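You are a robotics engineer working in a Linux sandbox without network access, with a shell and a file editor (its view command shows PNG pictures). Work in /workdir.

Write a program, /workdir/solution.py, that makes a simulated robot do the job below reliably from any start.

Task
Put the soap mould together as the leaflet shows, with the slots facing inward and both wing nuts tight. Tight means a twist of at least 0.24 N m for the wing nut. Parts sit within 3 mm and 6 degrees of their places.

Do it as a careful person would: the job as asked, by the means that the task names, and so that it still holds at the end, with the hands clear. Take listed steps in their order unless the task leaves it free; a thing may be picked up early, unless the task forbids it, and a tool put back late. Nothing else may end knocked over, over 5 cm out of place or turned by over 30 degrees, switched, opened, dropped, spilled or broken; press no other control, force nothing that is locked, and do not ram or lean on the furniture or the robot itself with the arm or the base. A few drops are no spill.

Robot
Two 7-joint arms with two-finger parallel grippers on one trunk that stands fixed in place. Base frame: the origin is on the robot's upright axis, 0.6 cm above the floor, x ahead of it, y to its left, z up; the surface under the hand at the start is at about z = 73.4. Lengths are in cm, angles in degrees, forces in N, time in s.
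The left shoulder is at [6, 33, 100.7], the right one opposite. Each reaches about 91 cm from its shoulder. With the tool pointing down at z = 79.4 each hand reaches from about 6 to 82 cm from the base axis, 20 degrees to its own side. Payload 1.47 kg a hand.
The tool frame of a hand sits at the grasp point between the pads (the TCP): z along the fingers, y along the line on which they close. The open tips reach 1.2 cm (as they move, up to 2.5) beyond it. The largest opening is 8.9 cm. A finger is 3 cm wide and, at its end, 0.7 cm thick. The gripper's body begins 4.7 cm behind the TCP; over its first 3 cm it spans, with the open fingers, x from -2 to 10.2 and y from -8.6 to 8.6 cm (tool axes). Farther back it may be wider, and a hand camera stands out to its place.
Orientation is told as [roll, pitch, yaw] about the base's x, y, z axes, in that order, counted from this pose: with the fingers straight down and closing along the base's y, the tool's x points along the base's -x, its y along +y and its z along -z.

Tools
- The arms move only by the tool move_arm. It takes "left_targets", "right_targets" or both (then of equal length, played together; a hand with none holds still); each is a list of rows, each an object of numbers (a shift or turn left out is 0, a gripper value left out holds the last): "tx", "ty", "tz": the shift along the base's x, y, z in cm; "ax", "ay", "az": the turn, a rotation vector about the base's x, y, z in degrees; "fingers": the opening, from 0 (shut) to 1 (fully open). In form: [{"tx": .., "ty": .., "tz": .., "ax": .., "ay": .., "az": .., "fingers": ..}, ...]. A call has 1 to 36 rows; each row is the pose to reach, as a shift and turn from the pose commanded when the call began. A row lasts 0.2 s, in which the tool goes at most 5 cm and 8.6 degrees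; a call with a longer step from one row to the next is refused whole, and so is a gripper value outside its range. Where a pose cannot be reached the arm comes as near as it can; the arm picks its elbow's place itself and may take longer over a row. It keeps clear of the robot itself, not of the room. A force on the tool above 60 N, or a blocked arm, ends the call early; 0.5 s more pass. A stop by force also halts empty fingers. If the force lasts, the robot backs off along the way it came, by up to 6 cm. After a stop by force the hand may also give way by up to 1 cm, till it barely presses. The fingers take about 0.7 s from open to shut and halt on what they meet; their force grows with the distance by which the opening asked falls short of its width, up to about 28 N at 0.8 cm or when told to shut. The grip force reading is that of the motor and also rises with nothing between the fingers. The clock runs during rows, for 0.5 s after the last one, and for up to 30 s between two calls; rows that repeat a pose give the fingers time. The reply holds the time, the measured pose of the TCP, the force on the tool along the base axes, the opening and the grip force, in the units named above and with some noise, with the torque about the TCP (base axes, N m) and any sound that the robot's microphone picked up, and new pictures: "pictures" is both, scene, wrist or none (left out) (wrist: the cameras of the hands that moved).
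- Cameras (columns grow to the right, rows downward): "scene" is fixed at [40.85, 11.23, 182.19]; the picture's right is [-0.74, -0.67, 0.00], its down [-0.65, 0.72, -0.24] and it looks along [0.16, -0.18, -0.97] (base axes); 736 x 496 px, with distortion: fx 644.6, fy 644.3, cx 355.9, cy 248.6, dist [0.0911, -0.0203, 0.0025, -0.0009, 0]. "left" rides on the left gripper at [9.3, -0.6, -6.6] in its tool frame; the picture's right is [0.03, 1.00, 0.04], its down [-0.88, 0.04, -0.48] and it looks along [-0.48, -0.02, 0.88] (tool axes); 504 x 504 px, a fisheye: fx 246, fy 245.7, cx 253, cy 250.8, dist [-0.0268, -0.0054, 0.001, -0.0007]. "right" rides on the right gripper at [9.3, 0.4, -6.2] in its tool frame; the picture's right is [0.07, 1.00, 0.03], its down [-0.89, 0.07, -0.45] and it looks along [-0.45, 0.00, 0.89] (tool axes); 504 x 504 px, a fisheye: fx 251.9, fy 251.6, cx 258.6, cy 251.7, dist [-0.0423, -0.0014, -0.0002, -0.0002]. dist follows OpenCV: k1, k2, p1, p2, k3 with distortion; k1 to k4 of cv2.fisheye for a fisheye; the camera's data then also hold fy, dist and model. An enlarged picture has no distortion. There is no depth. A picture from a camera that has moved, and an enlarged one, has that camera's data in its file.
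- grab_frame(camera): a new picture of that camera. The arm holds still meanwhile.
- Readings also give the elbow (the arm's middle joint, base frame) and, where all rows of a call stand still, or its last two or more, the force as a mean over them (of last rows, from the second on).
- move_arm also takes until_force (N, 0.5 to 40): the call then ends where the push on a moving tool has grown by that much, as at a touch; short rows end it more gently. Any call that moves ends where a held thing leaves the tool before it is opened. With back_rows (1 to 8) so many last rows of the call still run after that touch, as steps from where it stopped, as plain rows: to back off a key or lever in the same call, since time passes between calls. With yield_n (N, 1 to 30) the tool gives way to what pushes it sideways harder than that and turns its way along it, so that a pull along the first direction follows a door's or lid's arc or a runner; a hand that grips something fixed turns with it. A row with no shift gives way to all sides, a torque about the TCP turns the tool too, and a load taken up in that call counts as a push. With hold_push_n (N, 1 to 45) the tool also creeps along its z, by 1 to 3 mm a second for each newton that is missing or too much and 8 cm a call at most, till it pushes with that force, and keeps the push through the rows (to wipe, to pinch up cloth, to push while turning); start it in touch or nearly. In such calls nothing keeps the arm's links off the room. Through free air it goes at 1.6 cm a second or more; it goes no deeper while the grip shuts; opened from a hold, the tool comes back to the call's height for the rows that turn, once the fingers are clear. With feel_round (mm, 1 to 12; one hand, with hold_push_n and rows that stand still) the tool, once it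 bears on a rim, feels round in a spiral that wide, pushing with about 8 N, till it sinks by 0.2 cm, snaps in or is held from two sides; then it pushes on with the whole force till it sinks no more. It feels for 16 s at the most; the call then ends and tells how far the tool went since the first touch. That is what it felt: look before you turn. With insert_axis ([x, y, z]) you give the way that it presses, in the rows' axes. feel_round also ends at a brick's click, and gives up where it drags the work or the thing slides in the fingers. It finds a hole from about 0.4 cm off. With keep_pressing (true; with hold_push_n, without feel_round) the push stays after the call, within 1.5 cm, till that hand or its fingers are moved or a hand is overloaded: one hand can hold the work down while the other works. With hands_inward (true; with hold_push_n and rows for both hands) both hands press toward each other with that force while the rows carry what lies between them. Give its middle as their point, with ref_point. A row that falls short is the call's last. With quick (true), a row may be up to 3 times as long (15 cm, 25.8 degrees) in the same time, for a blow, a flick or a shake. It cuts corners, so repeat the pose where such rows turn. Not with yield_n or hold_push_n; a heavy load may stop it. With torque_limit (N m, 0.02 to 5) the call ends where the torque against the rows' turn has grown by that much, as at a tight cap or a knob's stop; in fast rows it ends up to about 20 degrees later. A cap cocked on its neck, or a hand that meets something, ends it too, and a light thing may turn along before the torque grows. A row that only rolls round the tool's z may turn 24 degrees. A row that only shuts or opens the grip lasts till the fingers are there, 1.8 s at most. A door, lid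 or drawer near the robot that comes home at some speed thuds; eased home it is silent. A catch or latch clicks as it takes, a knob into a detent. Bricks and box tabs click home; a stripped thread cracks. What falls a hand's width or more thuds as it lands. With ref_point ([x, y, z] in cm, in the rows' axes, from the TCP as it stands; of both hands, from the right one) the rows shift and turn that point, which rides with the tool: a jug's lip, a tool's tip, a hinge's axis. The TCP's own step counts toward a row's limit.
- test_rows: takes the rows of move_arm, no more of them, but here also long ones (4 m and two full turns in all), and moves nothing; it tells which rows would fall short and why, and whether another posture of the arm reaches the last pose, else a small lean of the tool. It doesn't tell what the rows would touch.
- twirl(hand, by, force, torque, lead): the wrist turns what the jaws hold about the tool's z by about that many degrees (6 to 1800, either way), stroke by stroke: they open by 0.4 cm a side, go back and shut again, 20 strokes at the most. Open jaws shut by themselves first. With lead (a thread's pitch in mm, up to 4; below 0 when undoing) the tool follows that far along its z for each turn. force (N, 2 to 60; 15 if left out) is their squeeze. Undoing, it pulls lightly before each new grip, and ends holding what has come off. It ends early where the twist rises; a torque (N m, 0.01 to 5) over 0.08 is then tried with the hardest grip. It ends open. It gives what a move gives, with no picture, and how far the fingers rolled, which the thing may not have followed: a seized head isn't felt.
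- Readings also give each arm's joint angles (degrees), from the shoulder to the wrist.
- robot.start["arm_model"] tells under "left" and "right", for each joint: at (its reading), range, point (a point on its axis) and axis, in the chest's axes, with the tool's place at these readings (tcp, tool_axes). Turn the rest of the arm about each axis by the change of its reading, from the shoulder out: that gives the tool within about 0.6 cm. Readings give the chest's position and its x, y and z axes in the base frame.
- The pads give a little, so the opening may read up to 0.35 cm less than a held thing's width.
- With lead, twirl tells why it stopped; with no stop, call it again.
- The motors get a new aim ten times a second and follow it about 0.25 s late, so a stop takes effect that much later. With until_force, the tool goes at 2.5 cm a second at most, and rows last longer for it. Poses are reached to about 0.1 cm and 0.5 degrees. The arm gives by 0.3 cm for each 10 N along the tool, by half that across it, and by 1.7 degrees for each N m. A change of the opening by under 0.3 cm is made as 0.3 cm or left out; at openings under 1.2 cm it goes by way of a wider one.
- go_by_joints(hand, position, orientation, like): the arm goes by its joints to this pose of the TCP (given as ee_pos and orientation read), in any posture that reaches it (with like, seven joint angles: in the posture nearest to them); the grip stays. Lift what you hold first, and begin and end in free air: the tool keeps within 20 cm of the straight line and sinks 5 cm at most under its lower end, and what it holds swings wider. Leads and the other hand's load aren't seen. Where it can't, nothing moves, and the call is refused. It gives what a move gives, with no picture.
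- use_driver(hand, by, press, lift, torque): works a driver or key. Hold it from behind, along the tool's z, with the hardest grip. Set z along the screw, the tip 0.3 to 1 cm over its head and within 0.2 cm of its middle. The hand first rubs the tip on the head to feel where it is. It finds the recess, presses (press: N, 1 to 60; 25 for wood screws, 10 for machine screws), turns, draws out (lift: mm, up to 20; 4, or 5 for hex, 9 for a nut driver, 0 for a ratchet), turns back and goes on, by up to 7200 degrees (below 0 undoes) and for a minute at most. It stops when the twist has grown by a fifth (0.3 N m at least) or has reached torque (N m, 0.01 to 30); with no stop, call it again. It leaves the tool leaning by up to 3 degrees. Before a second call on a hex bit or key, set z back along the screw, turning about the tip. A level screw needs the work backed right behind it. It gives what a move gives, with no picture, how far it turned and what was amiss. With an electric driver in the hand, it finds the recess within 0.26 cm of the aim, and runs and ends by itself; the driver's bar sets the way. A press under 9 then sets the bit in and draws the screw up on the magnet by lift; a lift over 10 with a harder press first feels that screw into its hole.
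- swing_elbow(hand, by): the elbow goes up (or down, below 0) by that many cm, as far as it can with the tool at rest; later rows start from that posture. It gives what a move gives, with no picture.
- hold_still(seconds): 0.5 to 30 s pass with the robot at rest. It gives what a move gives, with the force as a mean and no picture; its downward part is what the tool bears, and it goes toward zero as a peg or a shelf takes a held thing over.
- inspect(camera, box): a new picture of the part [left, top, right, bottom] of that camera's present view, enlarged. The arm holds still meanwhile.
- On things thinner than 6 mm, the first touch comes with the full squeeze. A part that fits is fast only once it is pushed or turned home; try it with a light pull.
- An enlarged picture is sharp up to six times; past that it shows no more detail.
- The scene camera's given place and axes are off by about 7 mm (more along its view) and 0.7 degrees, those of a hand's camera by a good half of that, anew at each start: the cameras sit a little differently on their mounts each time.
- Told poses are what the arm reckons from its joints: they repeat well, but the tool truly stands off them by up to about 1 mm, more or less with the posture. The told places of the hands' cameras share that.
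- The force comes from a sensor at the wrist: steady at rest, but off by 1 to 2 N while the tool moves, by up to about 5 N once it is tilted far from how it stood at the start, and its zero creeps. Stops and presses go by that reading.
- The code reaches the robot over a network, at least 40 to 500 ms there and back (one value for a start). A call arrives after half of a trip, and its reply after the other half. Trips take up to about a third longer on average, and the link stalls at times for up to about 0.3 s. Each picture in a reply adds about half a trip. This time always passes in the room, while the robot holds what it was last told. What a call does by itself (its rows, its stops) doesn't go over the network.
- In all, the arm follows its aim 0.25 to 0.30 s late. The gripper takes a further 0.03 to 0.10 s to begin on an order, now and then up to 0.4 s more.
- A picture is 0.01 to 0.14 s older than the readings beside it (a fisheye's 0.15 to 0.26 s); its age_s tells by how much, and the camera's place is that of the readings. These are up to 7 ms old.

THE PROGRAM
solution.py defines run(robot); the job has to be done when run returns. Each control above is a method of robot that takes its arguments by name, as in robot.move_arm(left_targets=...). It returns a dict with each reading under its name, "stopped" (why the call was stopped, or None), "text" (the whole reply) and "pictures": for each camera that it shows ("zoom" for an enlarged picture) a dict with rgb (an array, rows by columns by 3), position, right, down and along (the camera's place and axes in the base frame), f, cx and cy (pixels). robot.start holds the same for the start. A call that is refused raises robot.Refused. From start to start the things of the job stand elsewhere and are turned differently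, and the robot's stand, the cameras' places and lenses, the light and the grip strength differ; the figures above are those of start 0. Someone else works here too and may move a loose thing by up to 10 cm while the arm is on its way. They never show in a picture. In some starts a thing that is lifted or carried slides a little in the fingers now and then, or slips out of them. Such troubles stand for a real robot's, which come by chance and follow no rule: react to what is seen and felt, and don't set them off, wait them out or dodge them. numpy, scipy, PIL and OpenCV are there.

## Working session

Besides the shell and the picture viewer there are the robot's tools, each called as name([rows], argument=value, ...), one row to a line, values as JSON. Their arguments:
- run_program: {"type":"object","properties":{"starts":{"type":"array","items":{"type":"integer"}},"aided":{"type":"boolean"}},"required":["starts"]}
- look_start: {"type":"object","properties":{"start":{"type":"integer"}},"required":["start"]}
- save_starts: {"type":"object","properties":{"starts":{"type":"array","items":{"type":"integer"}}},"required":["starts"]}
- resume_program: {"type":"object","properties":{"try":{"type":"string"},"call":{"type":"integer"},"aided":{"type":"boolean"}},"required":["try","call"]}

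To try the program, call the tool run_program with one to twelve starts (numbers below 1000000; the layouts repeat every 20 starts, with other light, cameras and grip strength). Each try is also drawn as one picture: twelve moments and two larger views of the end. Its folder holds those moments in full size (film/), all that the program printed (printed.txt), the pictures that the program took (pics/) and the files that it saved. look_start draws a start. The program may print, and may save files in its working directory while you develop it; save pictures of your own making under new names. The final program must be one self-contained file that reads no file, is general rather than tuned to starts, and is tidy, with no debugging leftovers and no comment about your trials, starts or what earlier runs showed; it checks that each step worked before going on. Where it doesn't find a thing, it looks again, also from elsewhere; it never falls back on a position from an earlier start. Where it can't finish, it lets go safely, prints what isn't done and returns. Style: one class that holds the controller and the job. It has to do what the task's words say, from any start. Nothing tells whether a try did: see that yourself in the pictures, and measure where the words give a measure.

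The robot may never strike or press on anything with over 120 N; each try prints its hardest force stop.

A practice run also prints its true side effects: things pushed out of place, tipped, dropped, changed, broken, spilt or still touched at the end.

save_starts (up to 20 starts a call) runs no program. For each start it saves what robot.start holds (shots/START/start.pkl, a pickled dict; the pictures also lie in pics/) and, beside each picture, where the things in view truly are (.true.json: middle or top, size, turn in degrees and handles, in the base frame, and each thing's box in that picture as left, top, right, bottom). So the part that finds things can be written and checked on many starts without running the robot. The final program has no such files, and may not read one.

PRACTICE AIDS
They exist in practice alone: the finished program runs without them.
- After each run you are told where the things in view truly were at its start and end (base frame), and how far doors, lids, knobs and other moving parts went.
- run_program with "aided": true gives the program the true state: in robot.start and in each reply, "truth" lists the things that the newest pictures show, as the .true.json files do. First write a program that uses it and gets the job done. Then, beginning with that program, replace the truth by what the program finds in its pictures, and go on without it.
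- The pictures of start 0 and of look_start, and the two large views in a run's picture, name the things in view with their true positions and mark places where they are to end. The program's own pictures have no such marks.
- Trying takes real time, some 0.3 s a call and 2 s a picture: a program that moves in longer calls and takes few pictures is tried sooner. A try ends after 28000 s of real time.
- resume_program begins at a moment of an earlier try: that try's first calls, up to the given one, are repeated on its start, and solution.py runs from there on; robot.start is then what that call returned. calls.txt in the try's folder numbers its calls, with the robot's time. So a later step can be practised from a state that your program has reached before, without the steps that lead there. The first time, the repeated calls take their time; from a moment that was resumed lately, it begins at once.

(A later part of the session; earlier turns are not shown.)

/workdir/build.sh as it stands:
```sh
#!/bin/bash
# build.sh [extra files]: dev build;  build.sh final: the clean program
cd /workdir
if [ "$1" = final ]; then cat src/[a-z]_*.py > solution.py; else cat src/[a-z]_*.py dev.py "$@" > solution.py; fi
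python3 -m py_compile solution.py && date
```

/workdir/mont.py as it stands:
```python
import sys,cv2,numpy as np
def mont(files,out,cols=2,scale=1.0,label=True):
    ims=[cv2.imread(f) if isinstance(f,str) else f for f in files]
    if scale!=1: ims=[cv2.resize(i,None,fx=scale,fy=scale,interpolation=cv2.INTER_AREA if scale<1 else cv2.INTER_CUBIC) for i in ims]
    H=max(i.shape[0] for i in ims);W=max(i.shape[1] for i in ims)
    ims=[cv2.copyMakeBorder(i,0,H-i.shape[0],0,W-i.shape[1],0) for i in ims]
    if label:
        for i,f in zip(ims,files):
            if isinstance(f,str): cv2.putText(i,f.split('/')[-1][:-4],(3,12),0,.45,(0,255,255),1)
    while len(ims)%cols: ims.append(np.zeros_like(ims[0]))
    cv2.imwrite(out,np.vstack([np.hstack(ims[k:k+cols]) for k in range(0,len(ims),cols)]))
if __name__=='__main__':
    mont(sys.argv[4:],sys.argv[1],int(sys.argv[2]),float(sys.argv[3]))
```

```bash
cd /workdir && cat src/b_shapes.py
```

```text
# ---------------------------------------------------------------- shapes

EDGE_STEP = 0.06
BASE_TOP, GROOVE_FLOOR, GROOVE_Y, STUD_X, STUD_TOP = 2.2, 1.4, 3.35, 13.95, 9.8
BOARD_HEIGHT, END_X, DIVIDER_X = 5.9, 11.95, 5.8
BOARD_TOP = GROOVE_FLOOR + BOARD_HEIGHT
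YOKE_FEET, YOKE_HEIGHT = 1.2, 2.4
WING = [(0.55, 0.25), (1.28, 0.51), (1.87, 1.39), (1.77, 2.16), (1.1, 2.15), (0.55, 1.03)]


def both(half):
    return -half, half


def block(xs, ys, zs, top=0.0, corner=0.0):
    """Corner points of a box, with chamfers round its top and down its corners."""
    points = []
    for (z, inset), (x, sx), (y, sy) in product([(zs[0], 0), (zs[1] - top, 0), (zs[1], top)],
                                                [(min(xs), 1), (max(xs), -1)], [(min(ys), 1), (max(ys), -1)]):
        points += [(x + sx * (inset + corner), y + sy * inset, z), (x + sx * inset, y + sy * (inset + corner), z)]
    return points


def lathe(profile, x=0.0, phase=0.0):
    """Corner points of an upright body of revolution, from (radius, height) pairs."""
    return [(x + r * np.cos(a), r * np.sin(a), z) for r, z in profile for a in (np.arange(16) + phase) * np.pi / 8]


def pieces_of(kind):
    """Convex pieces of a thing at its nominal size; the origin is the middle of its foot."""
    sides = (-1, 1)
    if kind == "base":
        rim = dict(zs=(0.5, BASE_TOP), top=0.1, corner=0.3)
        stud = [(0.3, STUD_TOP - 1.8), (0.3, STUD_TOP - 0.1), (0.2, STUD_TOP)]
        return ([block(both(16.5), both(5.75), (0, GROOVE_FLOOR), corner=0.3),
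                 block(both(16.2), both(2.7), (0.5, BASE_TOP), top=0.1)]
                + [block(both(16.5), (4.0 * s, 5.75 * s), **rim) for s in sides]
                + [block((15.25 * s, 16.5 * s), both(5.75), **rim) for s in sides]
                + [lathe(stud, STUD_X * s) for s in sides]
                + [lathe([(0.26, 1), (0.26, STUD_TOP - 1.8)], STUD_X * s) for s in sides])
    if kind == "board":
        cuts = [0.2, DIVIDER_X - 0.2, DIVIDER_X + 0.2, END_X - 0.55, END_X + 0.55, 15.2]
        return ([block(both(15.2), (-0.6, 0.2), (0, BOARD_HEIGHT), top=0.09)]
                + [block(s * np.array(cuts[k:k + 2]), (-0.1, 0.6), (0, BOARD_HEIGHT), top=0.09)
                   for s in sides for k in (0, 2, 4)])
    if kind == "end board":
        return [block(both(0.5), both(3.1), (0, 5.0), top=0.08)]
    if kind == "divider":
        return [block(both(0.15), both(3.1), (0, 5.0)), block(both(0.15), both(1.7), (1, 6.8))]
    if kind == "yoke":
        return ([block(both(1.1), both(5.1), (YOKE_FEET, YOKE_HEIGHT), top=0.1, corner=0.2)]
                + [block(both(1.05), (4.05 * s, 5.0 * s), (0, YOKE_FEET + 0.1)) for s in sides])
    if kind == "wing nut":
        return ([lathe([(0.75, 0), (0.79, 0.04), (0.79, 0.96), (0.75, 1.0)], phase=0.5)]
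                + [[(s * x, y, z) for x, z in WING for y in both(0.15)] for s in sides])
    if kind == "plate rack":
        return [block(both(10), both(4.5), (0, 2.4), top=0.1, corner=0.2)]
    if kind == "board rack":
        return ([block(both(7), both(1.2), (0, 0.8))]
                + [block((5.75 * s, 8.25 * s), both(5), (0, 0.8)) for s in sides]
                + [block((5.75 * s, 8.25 * s), ys, (0, 2.4), top=0.08)
                   for s in sides for ys in ((-5, -3.48), both(2.12), (3.48, 5))])
    if kind == "finger":
        knuckle = [(0.3, -3.7), (1.25, -2.8), (4.2, -6.0), (4.2, -8.0), (0.3, -8.0)]
        return [block(both(1.58), (0, 0.72), (-3.7, 0.06), top=0.05), block(both(1.58), (0.3, 1.25), (-4.5, -1.55)),
                [(x, y, z) for x in both(1.7) for y, z in knuckle]]
    if kind == "palm":
        return [block(both(2.4), both(4.9), (-8, -4.7)) + block(both(3.8), both(5.2), (-17, -8))]
    if kind == "cuff":
        camera = [(8.1, -5.7), (10.5, -7.0), (11.8, -9.5), (4.7, -18), (3.5, -16)]
        return [[(x, y, z) for x, z in camera for y in both(2.8)], block((-6.3, -3), both(2), (-17, -8.3)),
                block(both(4.8), both(4.8), (-31, -16), corner=2.8)]
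    if kind == "forearm":
        return [block(both(5.5), both(5.5), (-6, 41), corner=3.2)]
    raise KeyError(kind)


def depth(shape, points):
    """How far points lie inside a shape (above 0) or, at least, outside it (below 0)."""
    return -np.min([(points @ planes[:, :3].T + planes[:, 3]).max(1) for planes in shape.planes], axis=0)


def edge_rows(hull, step):
    """Rows of point, tangent and the two face normals along the edges of a convex hull."""
    edges = {}
    for face, corners in enumerate(hull.simplices):
        for k, other in enumerate(hull.neighbors[face]):
            normals = hull.equations[[face, other], :3]
            if normals[0] @ normals[1] < 0.9999:
                edges[tuple(sorted(np.delete(corners, k)))] = normals.ravel()
    for ends, normals in edges.items():
        a, b = hull.points[list(ends)]
        count = max(1, int(norm(b - a) / step))
        along = (np.arange(count)[:, None] + 0.5) / count
        yield np.hstack([a + along * (b - a), np.tile(np.r_[unit(b - a), normals], (count, 1))])


def ring_rows(radius, height, facing):
    """The same rows for the rim of an upright hole."""
    angles = np.arange(0, 2 * np.pi, EDGE_STEP / radius)
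    cos, sin, one = np.cos(angles), np.sin(angles), np.ones_like(angles)
    return np.c_[radius * cos, radius * sin, height * one, -sin, cos, 0 * one,
                 0 * one, 0 * one, facing * one, -cos, -sin, 0 * one]


def make_shape(pieces):
    """A union of convex pieces; its skin is a set of points along all their edges."""
    hulls = [ConvexHull(piece) for piece in pieces]
    corners = np.vstack([hull.points[hull.vertices] for hull in hulls])
    low, high = corners.min(0), corners.max(0)
    skin = np.vstack([corners] + [rows[:, :3] for hull in hulls for rows in edge_rows(hull, 0.35)])
    return Record(hulls=hulls, planes=[np.unique(hull.equations.round(7), axis=0) for hull in hulls], skin=skin,
                  corners=corners, low=low, high=high, box=np.array(list(product(*zip(low, high)))),
                  middle=(low + high) / 2, radius=norm(high - low) / 2)


@lru_cache(None)
def shape_of(kind):
    return make_shape(pieces_of(kind))


@lru_cache(None)
def edges_of(kind):
    """Closely spaced points on the edges that a thing can show: not those inside it or on its flat seams.

    Within the outline a blunt edge never shows, and a chamfer's upper edge only from the chamfer's side (aspect).
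    """
    shape = shape_of(kind)
    rows = np.vstack([rows for hull in shape.hulls for rows in edge_rows(hull, EDGE_STEP)])
    across = np.cross(rows[:, 3:6], rows[:, 6:9])
    filled = sum(depth(shape, rows[:, :3] + 0.01 * (np.cos(a) * rows[:, 6:9] + np.sin(a) * across)) > -1e-4
                 for a in (np.arange(36) + 0.25) * np.pi / 18)
    holes = {"yoke": [(0.47, YOKE_HEIGHT, 1)], "wing nut": [(0.33, 0, -1), (0.33, 1.0, 1)]}.get(kind, [])
    rows = np.vstack([rows[(filled != 18) & (filled < 35)]] + [ring_rows(*hole) for hole in holes])
    normals = rows[:, 6:].reshape(-1, 2, 3)
    bluntness, aspects = normals.prod(1).sum(1), normals.sum(1)
    aspects[(bluntness > 0.6) & (aspects[:, 2] > 1.5), 2] = 0
    aspects[bluntness > 0.85] = 0
    return Record(points=rows[:, :3], tangents=rows[:, 3:6], normals=normals, aspects=aspects,
                  rank=np.arange(len(rows)) * 0.6180339887 % 1)


@lru_cache(None)
def filling_of(kind):
    """Points spread through the inside of a thing."""
    shape = shape_of(kind)
    points = np.random.default_rng(0).uniform(shape.low, shape.high, (4000, 3))
    return points[depth(shape, points) > 0.08][:150]


# ---------------------------------------------------------------- things

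def make_thing(kind, frame, scale=1.0, shape=None):
    """A thing. At rest it has the tilt and height of the pose rest or, on a carrier, the pose home in its axes."""
    return Record(kind=kind, shape=shape or shape_of(kind), frame=frame, scale=scale, rest=frame,
                  carrier=None, home=None, seat=None)


def moved(thing, frame):
    """A copy of the thing at another pose."""
    return Record(**{**vars(thing), "frame": frame})


def outward(thing, points):
    """Points of a thing's model in the base frame."""
    return carry(thing.frame, np.asarray(points, float) * thing.scale)


def inward(thing, points):
    return (points - thing.frame[:3, 3]) @ thing.frame[:3, :3] / thing.scale


def middle(thing):
    return outward(thing, thing.shape.middle)


def corners(things):
    return np.vstack([outward(thing, thing.shape.corners) for thing in things])


def hides(thing, points, eye, margin=-0.012):
    """Whether the thing, grown by the margin, lies between each point and the eye."""
    shape, points = thing.shape, inward(thing, points)
    rays = inward(thing, eye) - points
    share = np.clip(((shape.middle - points) * rays).sum(1) / (rays * rays).sum(1), 0, 1)
    near = np.flatnonzero(norm(points + share[:, None] * rays - shape.middle) < shape.radius + margin + 0.1)
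    hidden = np.zeros(len(points), bool)
    for planes in shape.planes:
        if not len(near):
            break
        rate = rays[near] @ planes[:, :3].T
        rate[np.abs(rate) < 1e-9] = 1e-9
        cross = (margin - points[near] @ planes[:, :3].T - planes[:, 3]) / rate
        hit = np.where(rate < 0, cross, 0).max(1) < np.where(rate > 0, cross, 1).min(1).clip(None, 1)
        hidden[near[hit]] = True
        near = near[~hit]
    return hidden


def touches(one, other, margin):
    """Whether two things come nearer to each other than the margin."""
    for a, b in ((one, other), (other, one)):
        box = inward(b, outward(a, a.shape.box))
        if (box.min(0) > b.shape.high + margin).any() or (box.max(0) < b.shape.low - margin).any():
            return False
    return any(reaches(b, outward(a, a.shape.skin), margin) for a, b in ((one, other), (other, one)))


def reaches(thing, points, margin):
    """Whether the thing comes nearer to any of the points than the margin."""
    points = inward(thing, points)
    points = points[((points > thing.shape.low - margin) & (points < thing.shape.high + margin)).all(1)]
    return len(points) > 0 and depth(thing.shape, points).max() > -margin
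```

```bash
cd /workdir && ./build.sh && mkdir -p old/src_023 && cp src/* old/src_023/
```

```text
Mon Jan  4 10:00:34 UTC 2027
```

run_program(starts=[0,2,3,5,6,8,9,12,13,14,18,19], aided=true)

```text
start 0: the program ran to its end; ended at 1129 s after 602 calls; force stops 0; side effects: none; picture: runs/023_start0/film.png
truly, at the start (base frame, cm): mould base middle [53.0, -5.7, 78.3], turned -105.0 degrees; slotted board middle [66.4, -1.3, 77.2], turned -102.0 degrees; end board middle [60.7, 32.2, 76.5], turned 88.0 degrees; wooden yoke middle [60.8, -30.0, 74.6], turned 154.0 degrees; slotted board middle [71.9, -2.5, 77.2], turned -102.0 degrees; end board middle [60.0, 16.3, 76.5], turned 88.0 degrees; wooden yoke middle [71.9, -24.3, 74.6], turned -180.0 degrees; white divider middle [60.5, 28.2, 77.4], turned 88.0 degrees; white divider middle [60.3, 24.2, 77.4], turned 88.0 degrees; white divider middle [60.2, 20.3, 77.4], turned 88.0 degrees; wing nut middle [70.5, -41.4, 74.2], turned 58.0 degrees; wing nut middle [55.5, -27.7, 74.2], turned -12.0 degrees; divider rack middle [60.3, 24.2, 74.6], turned -92.0 degrees; board rack middle [69.1, -1.9, 74.6], turned -102.0 degrees
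truly, at the end (base frame, cm): mould base middle [53.0, -5.7, 78.3], turned -105.0 degrees; slotted board middle [49.8, -4.8, 77.7], turned -105.0 degrees; end board middle [49.9, -17.2, 78.1], turned 75.0 degrees; wooden yoke middle [49.4, -19.1, 80.6], turned 75.0 degrees; slotted board middle [56.2, -6.7, 77.7], turned 75.0 degrees; end board middle [56.1, 5.7, 78.1], turned 75.0 degrees; wooden yoke middle [56.6, 7.6, 80.6], turned -105.0 degrees; white divider middle [51.5, -11.4, 79.0], turned 74.0 degrees; white divider middle [54.5, -0.2, 79.0], turned 74.0 degrees; white divider middle [53.1, -5.8, 79.0], turned 75.0 degrees; wing nut middle [56.7, 7.7, 82.9], turned -111.0 degrees; wing nut middle [49.4, -19.2, 82.9], turned 78.0 degrees
The mould is put together and both wing nuts are tight.

start 2: the program ran to its end; ended at 779 s after 399 calls; force stops 0; side effects: none; picture: runs/023_start2/film.png
truly, at the start (base frame, cm): mould base middle [45.1, 21.8, 78.9], turned 88.0 degrees; slotted board middle [61.2, 9.0, 77.8], turned -83.0 degrees; end board middle [60.2, 51.9, 77.2], turned 105.0 degrees; wooden yoke middle [70.8, -10.3, 75.4], turned 163.0 degrees; slotted board middle [66.4, 9.6, 77.8], turned -83.0 degrees; end board middle [64.0, 37.4, 77.2], turned 105.0 degrees; wooden yoke middle [53.2, -9.8, 75.4], turned 53.0 degrees; white divider middle [61.1, 48.3, 78.1], turned 105.0 degrees; white divider middle [62.1, 44.6, 78.1], turned -76.0 degrees; white divider middle [63.1, 41.0, 78.1], turned 105.0 degrees; wing nut middle [43.7, 0.1, 75.0], turned -63.0 degrees; wing nut middle [45.3, -17.1, 75.0], turned -166.0 degrees; board rack middle [63.8, 9.3, 75.4], turned -83.0 degrees; divider rack middle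 [62.1, 44.6, 75.4], turned -75.0 degrees
truly, at the end (base frame, cm): mould base middle [45.1, 21.8, 78.9], turned 88.0 degrees; slotted board middle [41.9, 21.9, 78.3], turned -92.0 degrees; end board middle [44.7, 10.6, 78.7], turned 88.0 degrees; wooden yoke middle [70.8, -10.3, 75.4], turned 163.0 degrees; slotted board middle [48.3, 21.7, 78.3], turned 88.0 degrees; end board middle [45.4, 33.0, 78.7], turned 88.0 degrees; wooden yoke middle [53.2, -9.8, 75.4], turned 53.0 degrees; white divider middle [45.1, 21.8, 79.6], turned 88.0 degrees; white divider middle [44.9, 16.4, 79.6], turned -92.0 degrees; white divider middle [63.0, 41.1, 78.1], turned 105.0 degrees; wing nut middle [43.7, 0.1, 75.0], turned -63.0 degrees; wing nut middle [45.3, -17.1, 75.0], turned -166.0 degrees; divider rack middle [62.1, 44.6, 75.4], turned -75.0 degrees
divider: it slipped out of the fingers
divider: it is not where it was
divider: it is not where it was
Stopped: a divider is not in sight
Not done: 1 x divider to fit, 2 x yoke to fit, 2 x wing nut to fit, 2 x wing nut to tighten

start 3: the program ran to its end; ended at 1167 s after 652 calls; force stops 0; side effects: none; picture: runs/023_start3/film.png
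truly, at the start (base frame, cm): mould base middle [51.3, 7.2, 78.1], turned 105.0 degrees; slotted board middle [66.0, -2.1, 77.0], turned -105.0 degrees; end board middle [71.1, 34.3, 76.3], turned 92.0 degrees; wooden yoke middle [59.7, -24.1, 74.4], turned 48.0 degrees; slotted board middle [71.3, -3.5, 77.0], turned -105.0 degrees; end board middle [71.8, 18.4, 76.3], turned 92.0 degrees; wooden yoke middle [43.6, -33.3, 74.4], turned -86.0 degrees; white divider middle [71.3, 30.3, 77.2], turned 92.0 degrees; white divider middle [71.5, 26.3, 77.2], turned 92.0 degrees; white divider middle [71.6, 22.4, 77.2], turned 92.0 degrees; wing nut middle [71.9, -28.0, 74.0], turned -146.0 degrees; wing nut middle [48.0, -26.9, 74.0], turned -31.0 degrees; board rack middle [68.6, -2.8, 74.4], turned -105.0 degrees
truly, at the end (base frame, cm): mould base middle [51.4, 7.1, 78.1], turned 104.0 degrees; slotted board middle [48.2, 6.3, 77.5], turned -75.0 degrees; end board middle [54.3, -4.4, 77.9], turned 104.0 degrees; wooden yoke middle [48.0, 20.5, 80.4], turned 105.0 degrees; slotted board middle [54.6, 8.0, 77.5], turned 104.0 degrees; end board middle [48.5, 18.5, 77.9], turned 105.0 degrees; wooden yoke middle [54.9, -6.3, 80.4], turned -76.0 degrees; white divider middle [51.4, 7.1, 78.8], turned 105.0 degrees; white divider middle [52.9, 1.5, 78.8], turned 105.0 degrees; white divider middle [50.0, 12.7, 78.8], turned 105.0 degrees; wing nut middle [47.9, 20.5, 82.6], turned -84.0 degrees; wing nut middle [54.8, -6.3, 82.6], turned 136.0 degrees
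wing nut: it is not where it was
The mould is put together and both wing nuts are tight.

start 5: the program ran to its end; ended at 788 s after 413 calls; force stops 0; side effects: none; picture: runs/023_start5/film.png
truly, at the start (base frame, cm): mould base middle [46.7, 5.4, 78.7], turned -70.0 degrees; slotted board middle [64.3, 10.6, 77.5], turned -83.0 degrees; end board middle [50.8, 43.5, 76.9], turned 90.0 degrees; wooden yoke middle [46.4, -24.1, 75.0], turned -90.0 degrees; slotted board middle [69.7, 11.3, 77.5], turned -83.0 degrees; end board middle [50.7, 27.6, 76.9], turned 90.0 degrees; wooden yoke middle [64.6, -19.9, 75.0], turned 172.0 degrees; white divider middle [50.8, 39.5, 77.8], turned 90.0 degrees; white divider middle [50.8, 35.6, 77.8], turned 90.0 degrees; white divider middle [50.8, 31.6, 77.8], turned 90.0 degrees; wing nut middle [44.4, -31.3, 74.6], turned 44.0 degrees; wing nut middle [61.6, -9.4, 74.6], turned 25.0 degrees; divider rack middle [50.8, 35.6, 75.0], turned -90.0 degrees
truly, at the end (base frame, cm): mould base middle [46.7, 5.3, 78.7], turned -70.0 degrees; slotted board middle [43.6, 4.1, 78.0], turned -70.0 degrees; end board middle [42.6, 16.3, 78.5], turned 110.0 degrees; wooden yoke middle [46.4, -24.1, 75.0], turned -90.0 degrees; slotted board middle [49.9, 6.4, 78.0], turned 110.0 degrees; end board middle [50.8, -5.8, 78.5], turned 110.0 degrees; wooden yoke middle [64.6, -19.9, 75.0], turned 172.0 degrees; white divider middle [48.8, -0.1, 79.4], turned 110.0 degrees; white divider middle [53.9, 33.1, 77.8], turned 72.0 degrees; white divider middle [46.8, 5.3, 79.4], turned 110.0 degrees; wing nut middle [44.4, -31.3, 74.6], turned 44.0 degrees; wing nut middle [61.6, -9.4, 74.6], turned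 25.0 degrees; divider rack middle [53.8, 33.2, 75.0], turned -108.0 degrees
divider: it slipped out of the fingers
divider: it is not where it was
Stopped: a divider is not in sight
Not done: 1 x divider to fit, 2 x yoke to fit, 2 x wing nut to fit, 2 x wing nut to tighten

start 6: the program ran to its end; ended at 1302 s after 608 calls; force stops 0; side effects: none; picture: runs/023_start6/film.png
truly, at the start (base frame, cm): mould base middle [46.7, -4.5, 79.0], turned -93.0 degrees; slotted board middle [62.9, -4.9, 77.9], turned -84.0 degrees; end board middle [62.5, 30.3, 77.3], turned 99.0 degrees; wooden yoke middle [47.7, -31.4, 75.5], turned 153.0 degrees; slotted board middle [68.1, -2.9, 77.9], turned -84.0 degrees; end board middle [64.8, 15.5, 77.3], turned 99.0 degrees; wooden yoke middle [56.5, -27.4, 75.5], turned 32.0 degrees; white divider middle [63.1, 26.6, 78.1], turned 99.0 degrees; white divider middle [63.6, 22.9, 78.1], turned 99.0 degrees; white divider middle [64.2, 19.2, 78.1], turned 99.0 degrees; wing nut middle [74.6, -24.8, 75.1], turned -16.0 degrees; wing nut middle [40.2, -38.0, 75.1], turned -48.0 degrees; divider rack middle [63.6, 22.9, 75.5], turned -81.0 degrees; board rack middle [65.5, -4.6, 75.5], turned -84.0 degrees
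truly, at the end (base frame, cm): mould base middle [46.6, -4.6, 79.0], turned -94.0 degrees; slotted board middle [43.5, -4.5, 78.3], turned -93.0 degrees; end board middle [47.3, 6.6, 78.8], turned 87.0 degrees; wooden yoke middle [45.9, -17.7, 81.1], turned 87.0 degrees; slotted board middle [49.7, -4.8, 78.3], turned 87.0 degrees; end board middle [45.9, -15.8, 78.8], turned 87.0 degrees; wooden yoke middle [47.4, 8.5, 81.1], turned 87.0 degrees; white divider middle [46.7, -4.7, 79.6], turned 87.0 degrees; white divider middle [46.3, -10.0, 79.6], turned 87.0 degrees; white divider middle [47.0, 0.8, 79.6], turned 87.0 degrees; wing nut middle [47.5, 8.5, 83.2], turned -148.0 degrees; wing nut middle [45.8, -17.7, 83.2], turned 178.0 degrees
The mould is put together and both wing nuts are tight.

start 8: the program ran to its end; ended at 1399 s after 727 calls; force stops 0; side effects: none; picture: runs/023_start8/film.png
truly, at the start (base frame, cm): mould base middle [44.2, 3.6, 79.3], turned -74.0 degrees; slotted board middle [64.0, 0.0, 78.2], turned -91.0 degrees; end board middle [61.0, 40.7, 77.5], turned 89.0 degrees; wooden yoke middle [39.7, -26.3, 75.7], turned 175.0 degrees; slotted board middle [69.5, -0.1, 78.2], turned -91.0 degrees; end board middle [60.7, 25.0, 77.5], turned 89.0 degrees; wooden yoke middle [68.6, -25.7, 75.7], turned -101.0 degrees; white divider middle [60.9, 36.8, 78.4], turned 89.0 degrees; white divider middle [60.9, 32.9, 78.4], turned 89.0 degrees; white divider middle [60.8, 28.9, 78.4], turned 89.0 degrees; wing nut middle [53.3, -29.9, 75.3], turned 158.0 degrees; wing nut middle [71.8, -35.2, 75.3], turned -88.0 degrees; board rack middle [66.8, -0.1, 75.7], turned -91.0 degrees
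truly, at the end (base frame, cm): mould base middle [44.2, 3.7, 79.3], turned -74.0 degrees; slotted board middle [41.0, 2.8, 78.7], turned -74.0 degrees; end board middle [41.0, 15.0, 79.1], turned 105.0 degrees; wooden yoke middle [47.9, -9.5, 81.6], turned 106.0 degrees; slotted board middle [47.4, 4.5, 78.7], turned 106.0 degrees; end board middle [47.4, -7.6, 79.1], turned 106.0 degrees; wooden yoke middle [40.5, 16.9, 81.6], turned -74.0 degrees; white divider middle [42.7, 9.1, 80.0], turned 106.0 degrees; white divider middle [45.7, -1.8, 80.0], turned 106.0 degrees; white divider middle [44.2, 3.7, 80.0], turned 105.0 degrees; wing nut middle [47.9, -9.6, 83.8], turned 154.0 degrees; wing nut middle [40.4, 16.9, 83.8], turned -34.0 degrees; divider rack middle [60.9, 32.8, 75.7], turned -91.0 degrees
end board: it slipped out of the fingers
divider: it slipped out of the fingers
wing nut: it twisted in the fingers
The mould is put together and both wing nuts are tight.

start 9: the program ran to its end; ended at 660 s after 329 calls; force stops 0; side effects: none; picture: runs/023_start9/film.png
truly, at the start (base frame, cm): mould base middle [41.1, 7.5, 78.7], turned -84.0 degrees; slotted board middle [54.2, -0.1, 77.5], turned -87.0 degrees; end board middle [56.9, 40.4, 76.9], turned 89.0 degrees; wooden yoke middle [35.9, -16.0, 75.0], turned -68.0 degrees; slotted board middle [59.7, 1.1, 77.5], turned -88.0 degrees; end board middle [56.6, 24.5, 76.9], turned 89.0 degrees; wooden yoke middle [58.8, -33.1, 75.0], turned 168.0 degrees; white divider middle [56.8, 36.4, 77.8], turned 89.0 degrees; white divider middle [56.8, 32.4, 77.8], turned 89.0 degrees; white divider middle [56.7, 28.4, 77.8], turned 89.0 degrees; wing nut middle [46.6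, -25.4, 74.6], turned 62.0 degrees; wing nut middle [52.9, -23.8, 74.6], turned -4.0 degrees; board rack middle [57.0, 0.0, 75.0], turned -87.0 degrees; leaflet middle [80.4, -9.7, 87.2], turned -99.0 degrees; divider rack middle [56.8, 32.4, 75.0], turned -91.0 degrees; unwrapped soap middle [90.9, -46.1, 76.2], turned -128.0 degrees
truly, at the end (base frame, cm): mould base middle [41.1, 7.5, 78.7], turned -84.0 degrees; slotted board middle [37.7, 7.1, 78.0], turned -84.0 degrees; end board middle [39.7, 19.3, 78.5], turned 97.0 degrees; wooden yoke middle [35.9, -16.0, 75.0], turned -68.0 degrees; slotted board middle [44.4, 7.9, 78.0], turned 96.0 degrees; end board middle [42.3, -4.4, 78.5], turned 96.0 degrees; wooden yoke middle [58.8, -33.1, 75.0], turned 168.0 degrees; white divider middle [56.8, 36.3, 77.8], turned 89.0 degrees; white divider middle [56.8, 32.4, 77.8], turned 89.0 degrees; white divider middle [41.1, 7.5, 79.4], turned 96.0 degrees; wing nut middle [46.6, -25.4, 74.6], turned 62.0 degrees; wing nut middle [52.9, -23.8, 74.6], turned -4.0 degrees; divider rack middle [56.8, 32.4, 75.0], turned -91.0 degrees
divider: it slipped out of the fingers
Stopped: a divider is not in sight
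Not done: 2 x divider to fit, 2 x yoke to fit, 2 x wing nut to fit, 2 x wing nut to tighten

start 12: the program ran to its end; ended at 1166 s after 632 calls; force stops 0; side effects: none; picture: runs/023_start12/film.png
truly, at the start (base frame, cm): mould base middle [36.0, -4.5, 78.2], turned 86.0 degrees; slotted board middle [47.5, -4.9, 77.1], turned -91.0 degrees; end board middle [50.3, 31.3, 76.5], turned 72.0 degrees; wooden yoke middle [56.4, -41.7, 74.7], turned -139.0 degrees; slotted board middle [52.9, -4.9, 77.1], turned -91.0 degrees; end board middle [45.6, 16.8, 76.5], turned 72.0 degrees; wooden yoke middle [54.1, -28.2, 74.7], turned 17.0 degrees; white divider middle [49.1, 27.7, 77.4], turned 72.0 degrees; white divider middle [48.0, 24.1, 77.4], turned -108.0 degrees; white divider middle [46.8, 20.4, 77.4], turned 72.0 degrees; wing nut middle [39.2, -26.8, 74.3], turned 117.0 degrees; wing nut middle [46.3, -43.3, 74.3], turned -136.0 degrees; board rack middle [50.2, -4.9, 74.7], turned -91.0 degrees; divider rack middle [48.0, 24.1, 74.7], turned -108.0 degrees
truly, at the end (base frame, cm): mould base middle [35.9, -4.6, 78.2], turned 86.0 degrees; slotted board middle [32.8, -4.4, 77.6], turned -94.0 degrees; end board middle [36.8, 6.7, 78.0], turned 85.0 degrees; wooden yoke middle [35.0, -17.8, 80.4], turned -94.0 degrees; slotted board middle [39.1, -4.8, 77.6], turned 86.0 degrees; end board middle [35.1, -15.9, 78.0], turned 86.0 degrees; wooden yoke middle [36.9, 8.6, 80.4], turned 86.0 degrees; white divider middle [36.4, 0.9, 78.9], turned 86.0 degrees; white divider middle [35.6, -10.1, 78.9], turned -94.0 degrees; white divider middle [35.9, -4.7, 78.9], turned 86.0 degrees; wing nut middle [36.9, 8.6, 82.6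], turned 95.0 degrees; wing nut middle [35.0, -17.9, 82.6], turned -134.0 degrees; divider rack middle [47.9, 24.0, 74.7], turned -108.0 degrees
The mould is put together and both wing nuts are tight.

start 13: the program ran to its end; ended at 769 s after 357 calls; force stops 0; side effects: none; picture: runs/023_start13/film.png
truly, at the start (base frame, cm): mould base middle [46.6, 9.0, 78.3], turned -100.0 degrees; slotted board middle [63.9, 10.4, 77.2], turned -92.0 degrees; end board middle [67.8, 46.8, 76.5], turned 73.0 degrees; wooden yoke middle [85.0, -8.6, 74.6], turned 55.0 degrees; slotted board middle [69.4, 10.2, 77.2], turned -92.0 degrees; end board middle [63.1, 31.5, 76.5], turned 73.0 degrees; wooden yoke middle [54.6, -31.0, 74.6], turned -76.0 degrees; white divider middle [66.6, 42.9, 77.4], turned 73.0 degrees; white divider middle [65.5, 39.1, 77.4], turned 73.0 degrees; white divider middle [64.3, 35.3, 77.4], turned 73.0 degrees; wing nut middle [51.8, -19.8, 74.2], turned 116.0 degrees; wing nut middle [76.9, -4.9, 74.2], turned -43.0 degrees; board rack middle [66.7, 10.3, 74.6], turned -92.0 degrees; divider rack middle [65.5, 39.1, 74.6], turned -107.0 degrees
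truly, at the end (base frame, cm): mould base middle [46.6, 9.0, 78.3], turned -100.0 degrees; slotted board middle [43.3, 9.6, 77.7], turned -100.0 degrees; end board middle [48.6, 20.8, 78.1], turned 80.0 degrees; wooden yoke middle [85.0, -8.6, 74.6], turned 55.0 degrees; slotted board middle [49.9, 8.4, 77.7], turned 80.0 degrees; end board middle [44.5, -2.7, 78.1], turned 80.0 degrees; wooden yoke middle [44.2, -4.7, 80.6], turned -100.0 degrees; white divider middle [47.6, 14.7, 79.0], turned 80.0 degrees; white divider middle [45.6, 3.3, 79.0], turned 80.0 degrees; white divider middle [46.6, 9.0, 79.0], turned 80.0 degrees; wing nut middle [51.8, -19.8, 74.2], turned 116.0 degrees; wing nut middle [76.9, -4.9, 74.2], turned -43.0 degrees; divider rack middle [65.5, 39.1, 74.6], turned -107.0 degrees
Stopped: no yoke can be taken
Not done: 1 x yoke to fit, 2 x wing nut to fit, 2 x wing nut to tighten

start 14: the program ran to its end; ended at 1101 s after 513 calls; force stops 0; side effects: none; picture: runs/023_start14/film.png
truly, at the start (base frame, cm): mould base middle [56.4, 3.1, 78.6], turned -111.0 degrees; slotted board middle [71.3, 5.5, 77.4], turned -83.0 degrees; end board middle [66.2, 42.6, 76.8], turned 64.0 degrees; wooden yoke middle [73.8, -40.7, 74.9], turned -139.0 degrees; slotted board middle [76.8, 6.2, 77.4], turned -83.0 degrees; end board middle [59.3, 28.4, 76.8], turned 64.0 degrees; wooden yoke middle [51.9, -30.4, 74.9], turned 59.0 degrees; white divider middle [64.5, 39.0, 77.7], turned 64.0 degrees; white divider middle [62.8, 35.5, 77.7], turned 64.0 degrees; white divider middle [61.1, 32.0, 77.7], turned 64.0 degrees; wing nut middle [85.6, -23.2, 74.5], turned -15.0 degrees; wing nut middle [73.8, -21.3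, 74.5], turned 178.0 degrees
truly, at the end (base frame, cm): mould base middle [56.4, 3.1, 78.6], turned -111.0 degrees; slotted board middle [53.4, 4.3, 77.9], turned -111.0 degrees; end board middle [52.2, -7.8, 78.4], turned 69.0 degrees; wooden yoke middle [61.3, 16.0, 80.8], turned -111.0 degrees; slotted board middle [59.5, 2.0, 77.9], turned 69.0 degrees; end board middle [60.6, 14.1, 78.4], turned 69.0 degrees; wooden yoke middle [51.6, -9.7, 80.8], turned 69.0 degrees; white divider middle [58.5, 8.5, 79.3], turned 69.0 degrees; white divider middle [54.4, -2.2, 79.3], turned 69.0 degrees; white divider middle [56.5, 3.2, 79.3], turned 69.0 degrees; wing nut middle [85.1, -23.1, 74.5], turned -15.0 degrees; wing nut middle [51.5, -9.7, 83.7], turned 10.0 degrees; divider rack middle [62.8, 35.5, 74.9], turned -116.0 degrees
Stopped: no wing nut can be taken
Not done: 1 x wing nut to fit, 2 x wing nut to tighten

start 18: the program ran to its end; ended at 1299 s after 640 calls; force stops 0; side effects: none; picture: runs/023_start18/film.png
truly, at the start (base frame, cm): mould base middle [49.4, 2.6, 77.8], turned 84.0 degrees; slotted board middle [64.0, 1.9, 76.7], turned -93.0 degrees; end board middle [63.0, 43.5, 76.1], turned 94.0 degrees; wooden yoke middle [60.9, -23.7, 74.3], turned -1.0 degrees; slotted board middle [69.3, 1.6, 76.7], turned -93.0 degrees; end board middle [64.1, 28.3, 76.1], turned 94.0 degrees; wooden yoke middle [66.8, -40.1, 74.3], turned -60.0 degrees; white divider middle [63.3, 39.7, 77.0], turned 94.0 degrees; white divider middle [63.6, 35.9, 77.0], turned 94.0 degrees; white divider middle [63.8, 32.1, 77.0], turned 94.0 degrees; wing nut middle [41.6, -24.2, 73.9], turned 38.0 degrees; wing nut middle [75.1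, -20.6, 73.9], turned 135.0 degrees; board rack middle [66.6, 1.7, 74.3], turned -93.0 degrees; divider rack middle [63.6, 35.9, 74.3], turned -86.0 degrees
truly, at the end (base frame, cm): mould base middle [49.6, 2.7, 77.8], turned 83.0 degrees; slotted board middle [46.4, 3.0, 77.2], turned -97.0 degrees; end board middle [48.2, -8.6, 77.6], turned 83.0 degrees; wooden yoke middle [48.0, -10.6, 80.0], turned 83.0 degrees; slotted board middle [52.8, 2.3, 77.2], turned 83.0 degrees; end board middle [50.9, 14.0, 77.6], turned 83.0 degrees; wooden yoke middle [51.2, 15.9, 80.0], turned -96.0 degrees; white divider middle [49.6, 2.6, 78.5], turned 84.0 degrees; white divider middle [49.0, -2.9, 78.5], turned 83.0 degrees; white divider middle [50.3, 8.1, 78.5], turned 83.0 degrees; wing nut middle [48.0, -10.6, 82.2], turned 45.0 degrees; wing nut middle [51.1, 15.9, 82.2], turned -175.0 degrees; divider rack middle [63.6, 36.0, 74.3], turned -86.0 degrees
The mould is put together and both wing nuts are tight.

start 19: the program ran to its end; ended at 1274 s after 617 calls; force stops 1, the hardest at 60 N; side effects: none; picture: runs/023_start19/film.png
truly, at the start (base frame, cm): mould base middle [58.4, 6.4, 79.1], turned -86.0 degrees; slotted board middle [70.8, 10.8, 77.9], turned -93.0 degrees; end board middle [68.0, 46.5, 77.3], turned 56.0 degrees; wooden yoke middle [61.8, -18.3, 75.4], turned 86.0 degrees; slotted board middle [76.2, 10.5, 77.9], turned -93.0 degrees; end board middle [59.3, 33.6, 77.3], turned 56.0 degrees; wooden yoke middle [69.4, -25.3, 75.4], turned 58.0 degrees; white divider middle [65.9, 43.3, 78.2], turned 56.0 degrees; white divider middle [63.7, 40.0, 78.2], turned 56.0 degrees; white divider middle [61.5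, 36.8, 78.2], turned 56.0 degrees; wing nut middle [78.0, -11.9, 75.0], turned -25.0 degrees; wing nut middle [41.6, -30.4, 75.0], turned 27.0 degrees; divider rack middle [63.7, 40.0, 75.4], turned -124.0 degrees
truly, at the end (base frame, cm): mould base middle [58.5, 6.1, 79.1], turned -86.0 degrees; slotted board middle [55.2, 5.9, 78.4], turned -86.0 degrees; end board middle [59.3, -5.5, 78.9], turned 94.0 degrees; wooden yoke middle [59.4, -7.6, 81.3], turned 90.0 degrees; slotted board middle [61.8, 6.3, 78.4], turned 94.0 degrees; end board middle [57.8, 17.7, 78.9], turned 94.0 degrees; wooden yoke middle [57.6, 19.7, 81.3], turned 94.0 degrees; white divider middle [58.9, 0.5, 79.7], turned 94.0 degrees; white divider middle [58.2, 11.8, 79.7], turned 94.0 degrees; white divider middle [58.5, 6.1, 79.7], turned 94.0 degrees; wing nut middle [57.6, 19.8, 83.5], turned 160.0 degrees; wing nut middle [59.4, -7.6, 83.5], turned -164.0 degrees; divider rack middle [63.6, 39.9, 75.4], turned -124.0 degrees
The mould is put together and both wing nuts are tight.
```

```bash
cd /workdir; python3 sm.py 023; cat lib.py sv.py
```

```text
023_start0 cal.75 B B E E D D D Y Y W put_ W put_ T0.49 T0.43
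023_start12 cal.70 B B E v59en.43 E D D D Y Y W put_ W put_ put_ T0.40 T0.40
023_start13 cal.77 B B E E D D D Y !194:(right hand): it sank and bears again, or is held from two sides; the  Y raise RuntimeError(f"no {kind} can be taken") RuntimeError: no yoke can be taken
023_start14 cal.72 B B E E D D D Y !196:(right hand): it sank and bears again, or is held from two sides; the  Y W put_ W drag find_stray=T drag find_stray=T drag find_stray=T drag find_stray=T raise RuntimeError(f"no {kind} can be taken") RuntimeError: no wing nut can be taken
023_start18 cal.69 B B E E D D D Y Y W put_ !244:(right hand): it sank and bears again, or is held from two sides; the  W put_ put_ T0.00 T0.45 T0.43
023_start19 cal.78 B v41bo.43f.27 B E E D D D Y Y v113yo.41 W put_ W put_ T0.41 !350:(right hand): the force on the tool passed its limit at 60 N (the read !353:stops so far: 1, the hardest at 60 N T0.44
023_start2 cal.75 B B E E D D D !162:(left hand): the held thing left the tool; the commanded pose is now t <163:it slipped out of the fingers> v97di.39e3.2 find_stray=T NSv99 <174:it is not where it was> v105di.35e2.1 find_stray=T NSv107 <185:it is not where it was> NSv113 find_stray=Fa NSv115 NSv117 NSv119 NSv121 NSv123 NSv125 NSv127 NSv129 NSv131 InterruptedError: it is not where it was raise RuntimeError(f"a {thing.kind} is not in sight") RuntimeError: a divider is not in sight
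023_start3 cal.76 B B E E D D D Y Y W put_ W NSv133 <255:it is not where it was> find_stray=T put_ T0.44 T0.46
023_start5 cal.73 B v41bo.44f.27 B E E v72en.44 D D D !171:(left hand): the held thing left the tool; the commanded pose is now t <172:it slipped out of the fingers> NSv101 find_stray=Fa v103di.36e10.0 NSv105 <184:it is not where it was> v111di.45e6.8 find_stray=T drag NSv117 find_stray=Fa NSv119 NSv121 NSv123 NSv125 NSv127 NSv129 NSv131 NSv133 NSv135 raise RuntimeError(f"a {thing.kind} is not in sight") RuntimeError: a divider is not in sight
023_start6 cal.77 B B E E D D D Y Y W put_ W put_ T0.38 T0.37
023_start8 cal.75 B B E !90:(left hand): the held thing left the tool; the commanded pose is now t <91:it slipped out of the fingers> find_stray=T E D <146:it slipped out of the fingers> find_stray=T D D Y Y W put_ W put_ put_ <320:it twisted in the fingers> find_stray=T T0.40 T0.51
023_start9 cal.76 B B E E D D !140:(left hand): the held thing left the tool; the commanded pose is now t <141:it slipped out of the fingers> NSv88 find_stray=Fa NSv90 NSv92 NSv94 NSv96 NSv98 NSv100 NSv102 NSv104 NSv106 InterruptedError: it slipped out of the fingers raise RuntimeError(f"a {thing.kind} is not in sight") RuntimeError: a divider is not in sight
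import pickle,sys,time,json,glob,os
for f in ('a_geom','b_shapes','c_view','d_arm'): exec(compile(open(f'/workdir/src/{f}.py').read(),f'/workdir/src/{f}.py','exec'))
from mont import mont
np.set_printoptions(precision=3,suppress=True,linewidth=170)
def unpack(L,mounts):
    st={};out=[]
    for d in L:
        if d['sid'] not in st: st[d['sid']]=make_stance(d['told'],Record(mount=mounts[d['hand']],blue=BLUE[d['hand']]),[make_thing(k,f) for k,f in d['blinds']])
        bgr=cv2.imdecode(d['png'],1); v=Record(lens=Record(**d['lens']),stance=st[d['sid']],bgr=bgr,hand=d['hand'])
        v.tones=np.log(cv2.GaussianBlur(bgr[...,::-1].astype(np.float32),(0,0),0.7)+25); out.append(v)
    return out
def overlay(view,things,z=1,sp=5,scenery=None):
    im=cv2.resize(view.bgr.copy(),None,fx=z,fy=z,interpolation=cv2.INTER_CUBIC)
    for b in things:
        p,_=outline(view,b,scenery or things,sp)
        for u in project(view.lens,eye_of(view.stance),outward(b,p)):
            x,y=np.round((u+.5)*z-.5).astype(int); im[y,x]=(0,255,0)
    return im
exec(compile(''.join(open(f).read() for f in sorted(glob.glob('/workdir/src/[e-y]_*.py'))),'cls','exec'))
def truth(s):
    T=[]
    for f in sum([glob.glob(f'/workdir/shots/{s%20+k}/pics/*.true.json') for k in (0,20,40,60,80)],[]):
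        for t in json.load(open(f))['things']:
            if not any(t['name']==u['name'] and t['centre']==u['centre'] for u in T): T.append(t)
    return T
def load(run):
    D=pickle.load(open(run+'/data.pkl','rb'));M=dict(left=np.zeros(6),right=np.zeros(6))
    return [Record(spot=s,views=unpack(L,M)) for s,L in D['survey']],unpack(D['cal'],M),M
def euler(F): return Rotation.from_matrix(F[:3,:3]).as_euler('xyz',degrees=True)
def things_of(snap):
    out=[]
    for k,F,s,seat in snap:
        t=make_thing(k,F,s);t.seat=seat;out.append(t)
    return out
def dump(run):
    run=run if '/' in str(run) else sorted(glob.glob(f'/workdir/runs/{run}*'))[-1]
    D=pickle.load(open(run+'/dump.pkl','rb'))
    if 'blue' in D: BLUE.update(D['blue']);return D
    for k,h in enumerate(('left','right')):
        M=[from_above(v,np.arange(32,72),np.arange(-50,50),73.4) for v in views_of(D,range(8*k,8*k+8,2))]
        BLUE[h]=np.percentile(np.vstack([blueness(t[s]) for t,s in M]),65,axis=0)
    return D
BLUE=dict(left=np.zeros(2),right=np.zeros(2))
def event_of(D,n):
    return min((e for e in D['events'] if e['views'][0]<=n<e['views'][1]),key=lambda e:e['views'][1]-e['views'][0])
def views_of(D,ns,mounts=None):
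    mounts=mounts or {k:v.copy() for k,v in D['events'][-1]['mounts'].items()}
    return unpack([D['views'][n] for n in ns],mounts)

def survey_job(run):
    """A job as it stood after calibrate, from a run's dump."""
    D=dump(run);e=next(e for e in D['events'] if e['name']=='calibrate')
    j=MouldJob.__new__(MouldJob);j.things=things_of(e['after']);j.base=j.things[0];j.table=e['table'];j.scale=j.base.scale
    V=views_of(D,range(e['views'][0]),{k:v.copy() for k,v in e['mounts'].items()})
    spots=[(x,y*s) for s in (1,-1) for x,y in SURVEY_SPOTS]
    j.survey=[Record(spot=s,views=V[2*k:2*k+2]) for k,s in enumerate(spots)]
    j.chart_table();return j,D
# sv.py run cols scale [-raw|-before] view numbers...
exec(open('/workdir/lib.py').read())
D=dump(sys.argv[1]);ims=[];mode='after'
for a in sys.argv[4:]:
    if a.startswith('-'): mode=a[1:];continue
    n=int(a);v=views_of(D,[n])[0]
    im=v.bgr.copy() if mode=='raw' else overlay(v,things_of(event_of(D,n)[mode]))
    cv2.putText(im,a,(3,14),0,.5,(0,255,255),1);ims.append(im)
mont(ims,'/workdir/v/a.png',int(sys.argv[2]),float(sys.argv[3]))
```

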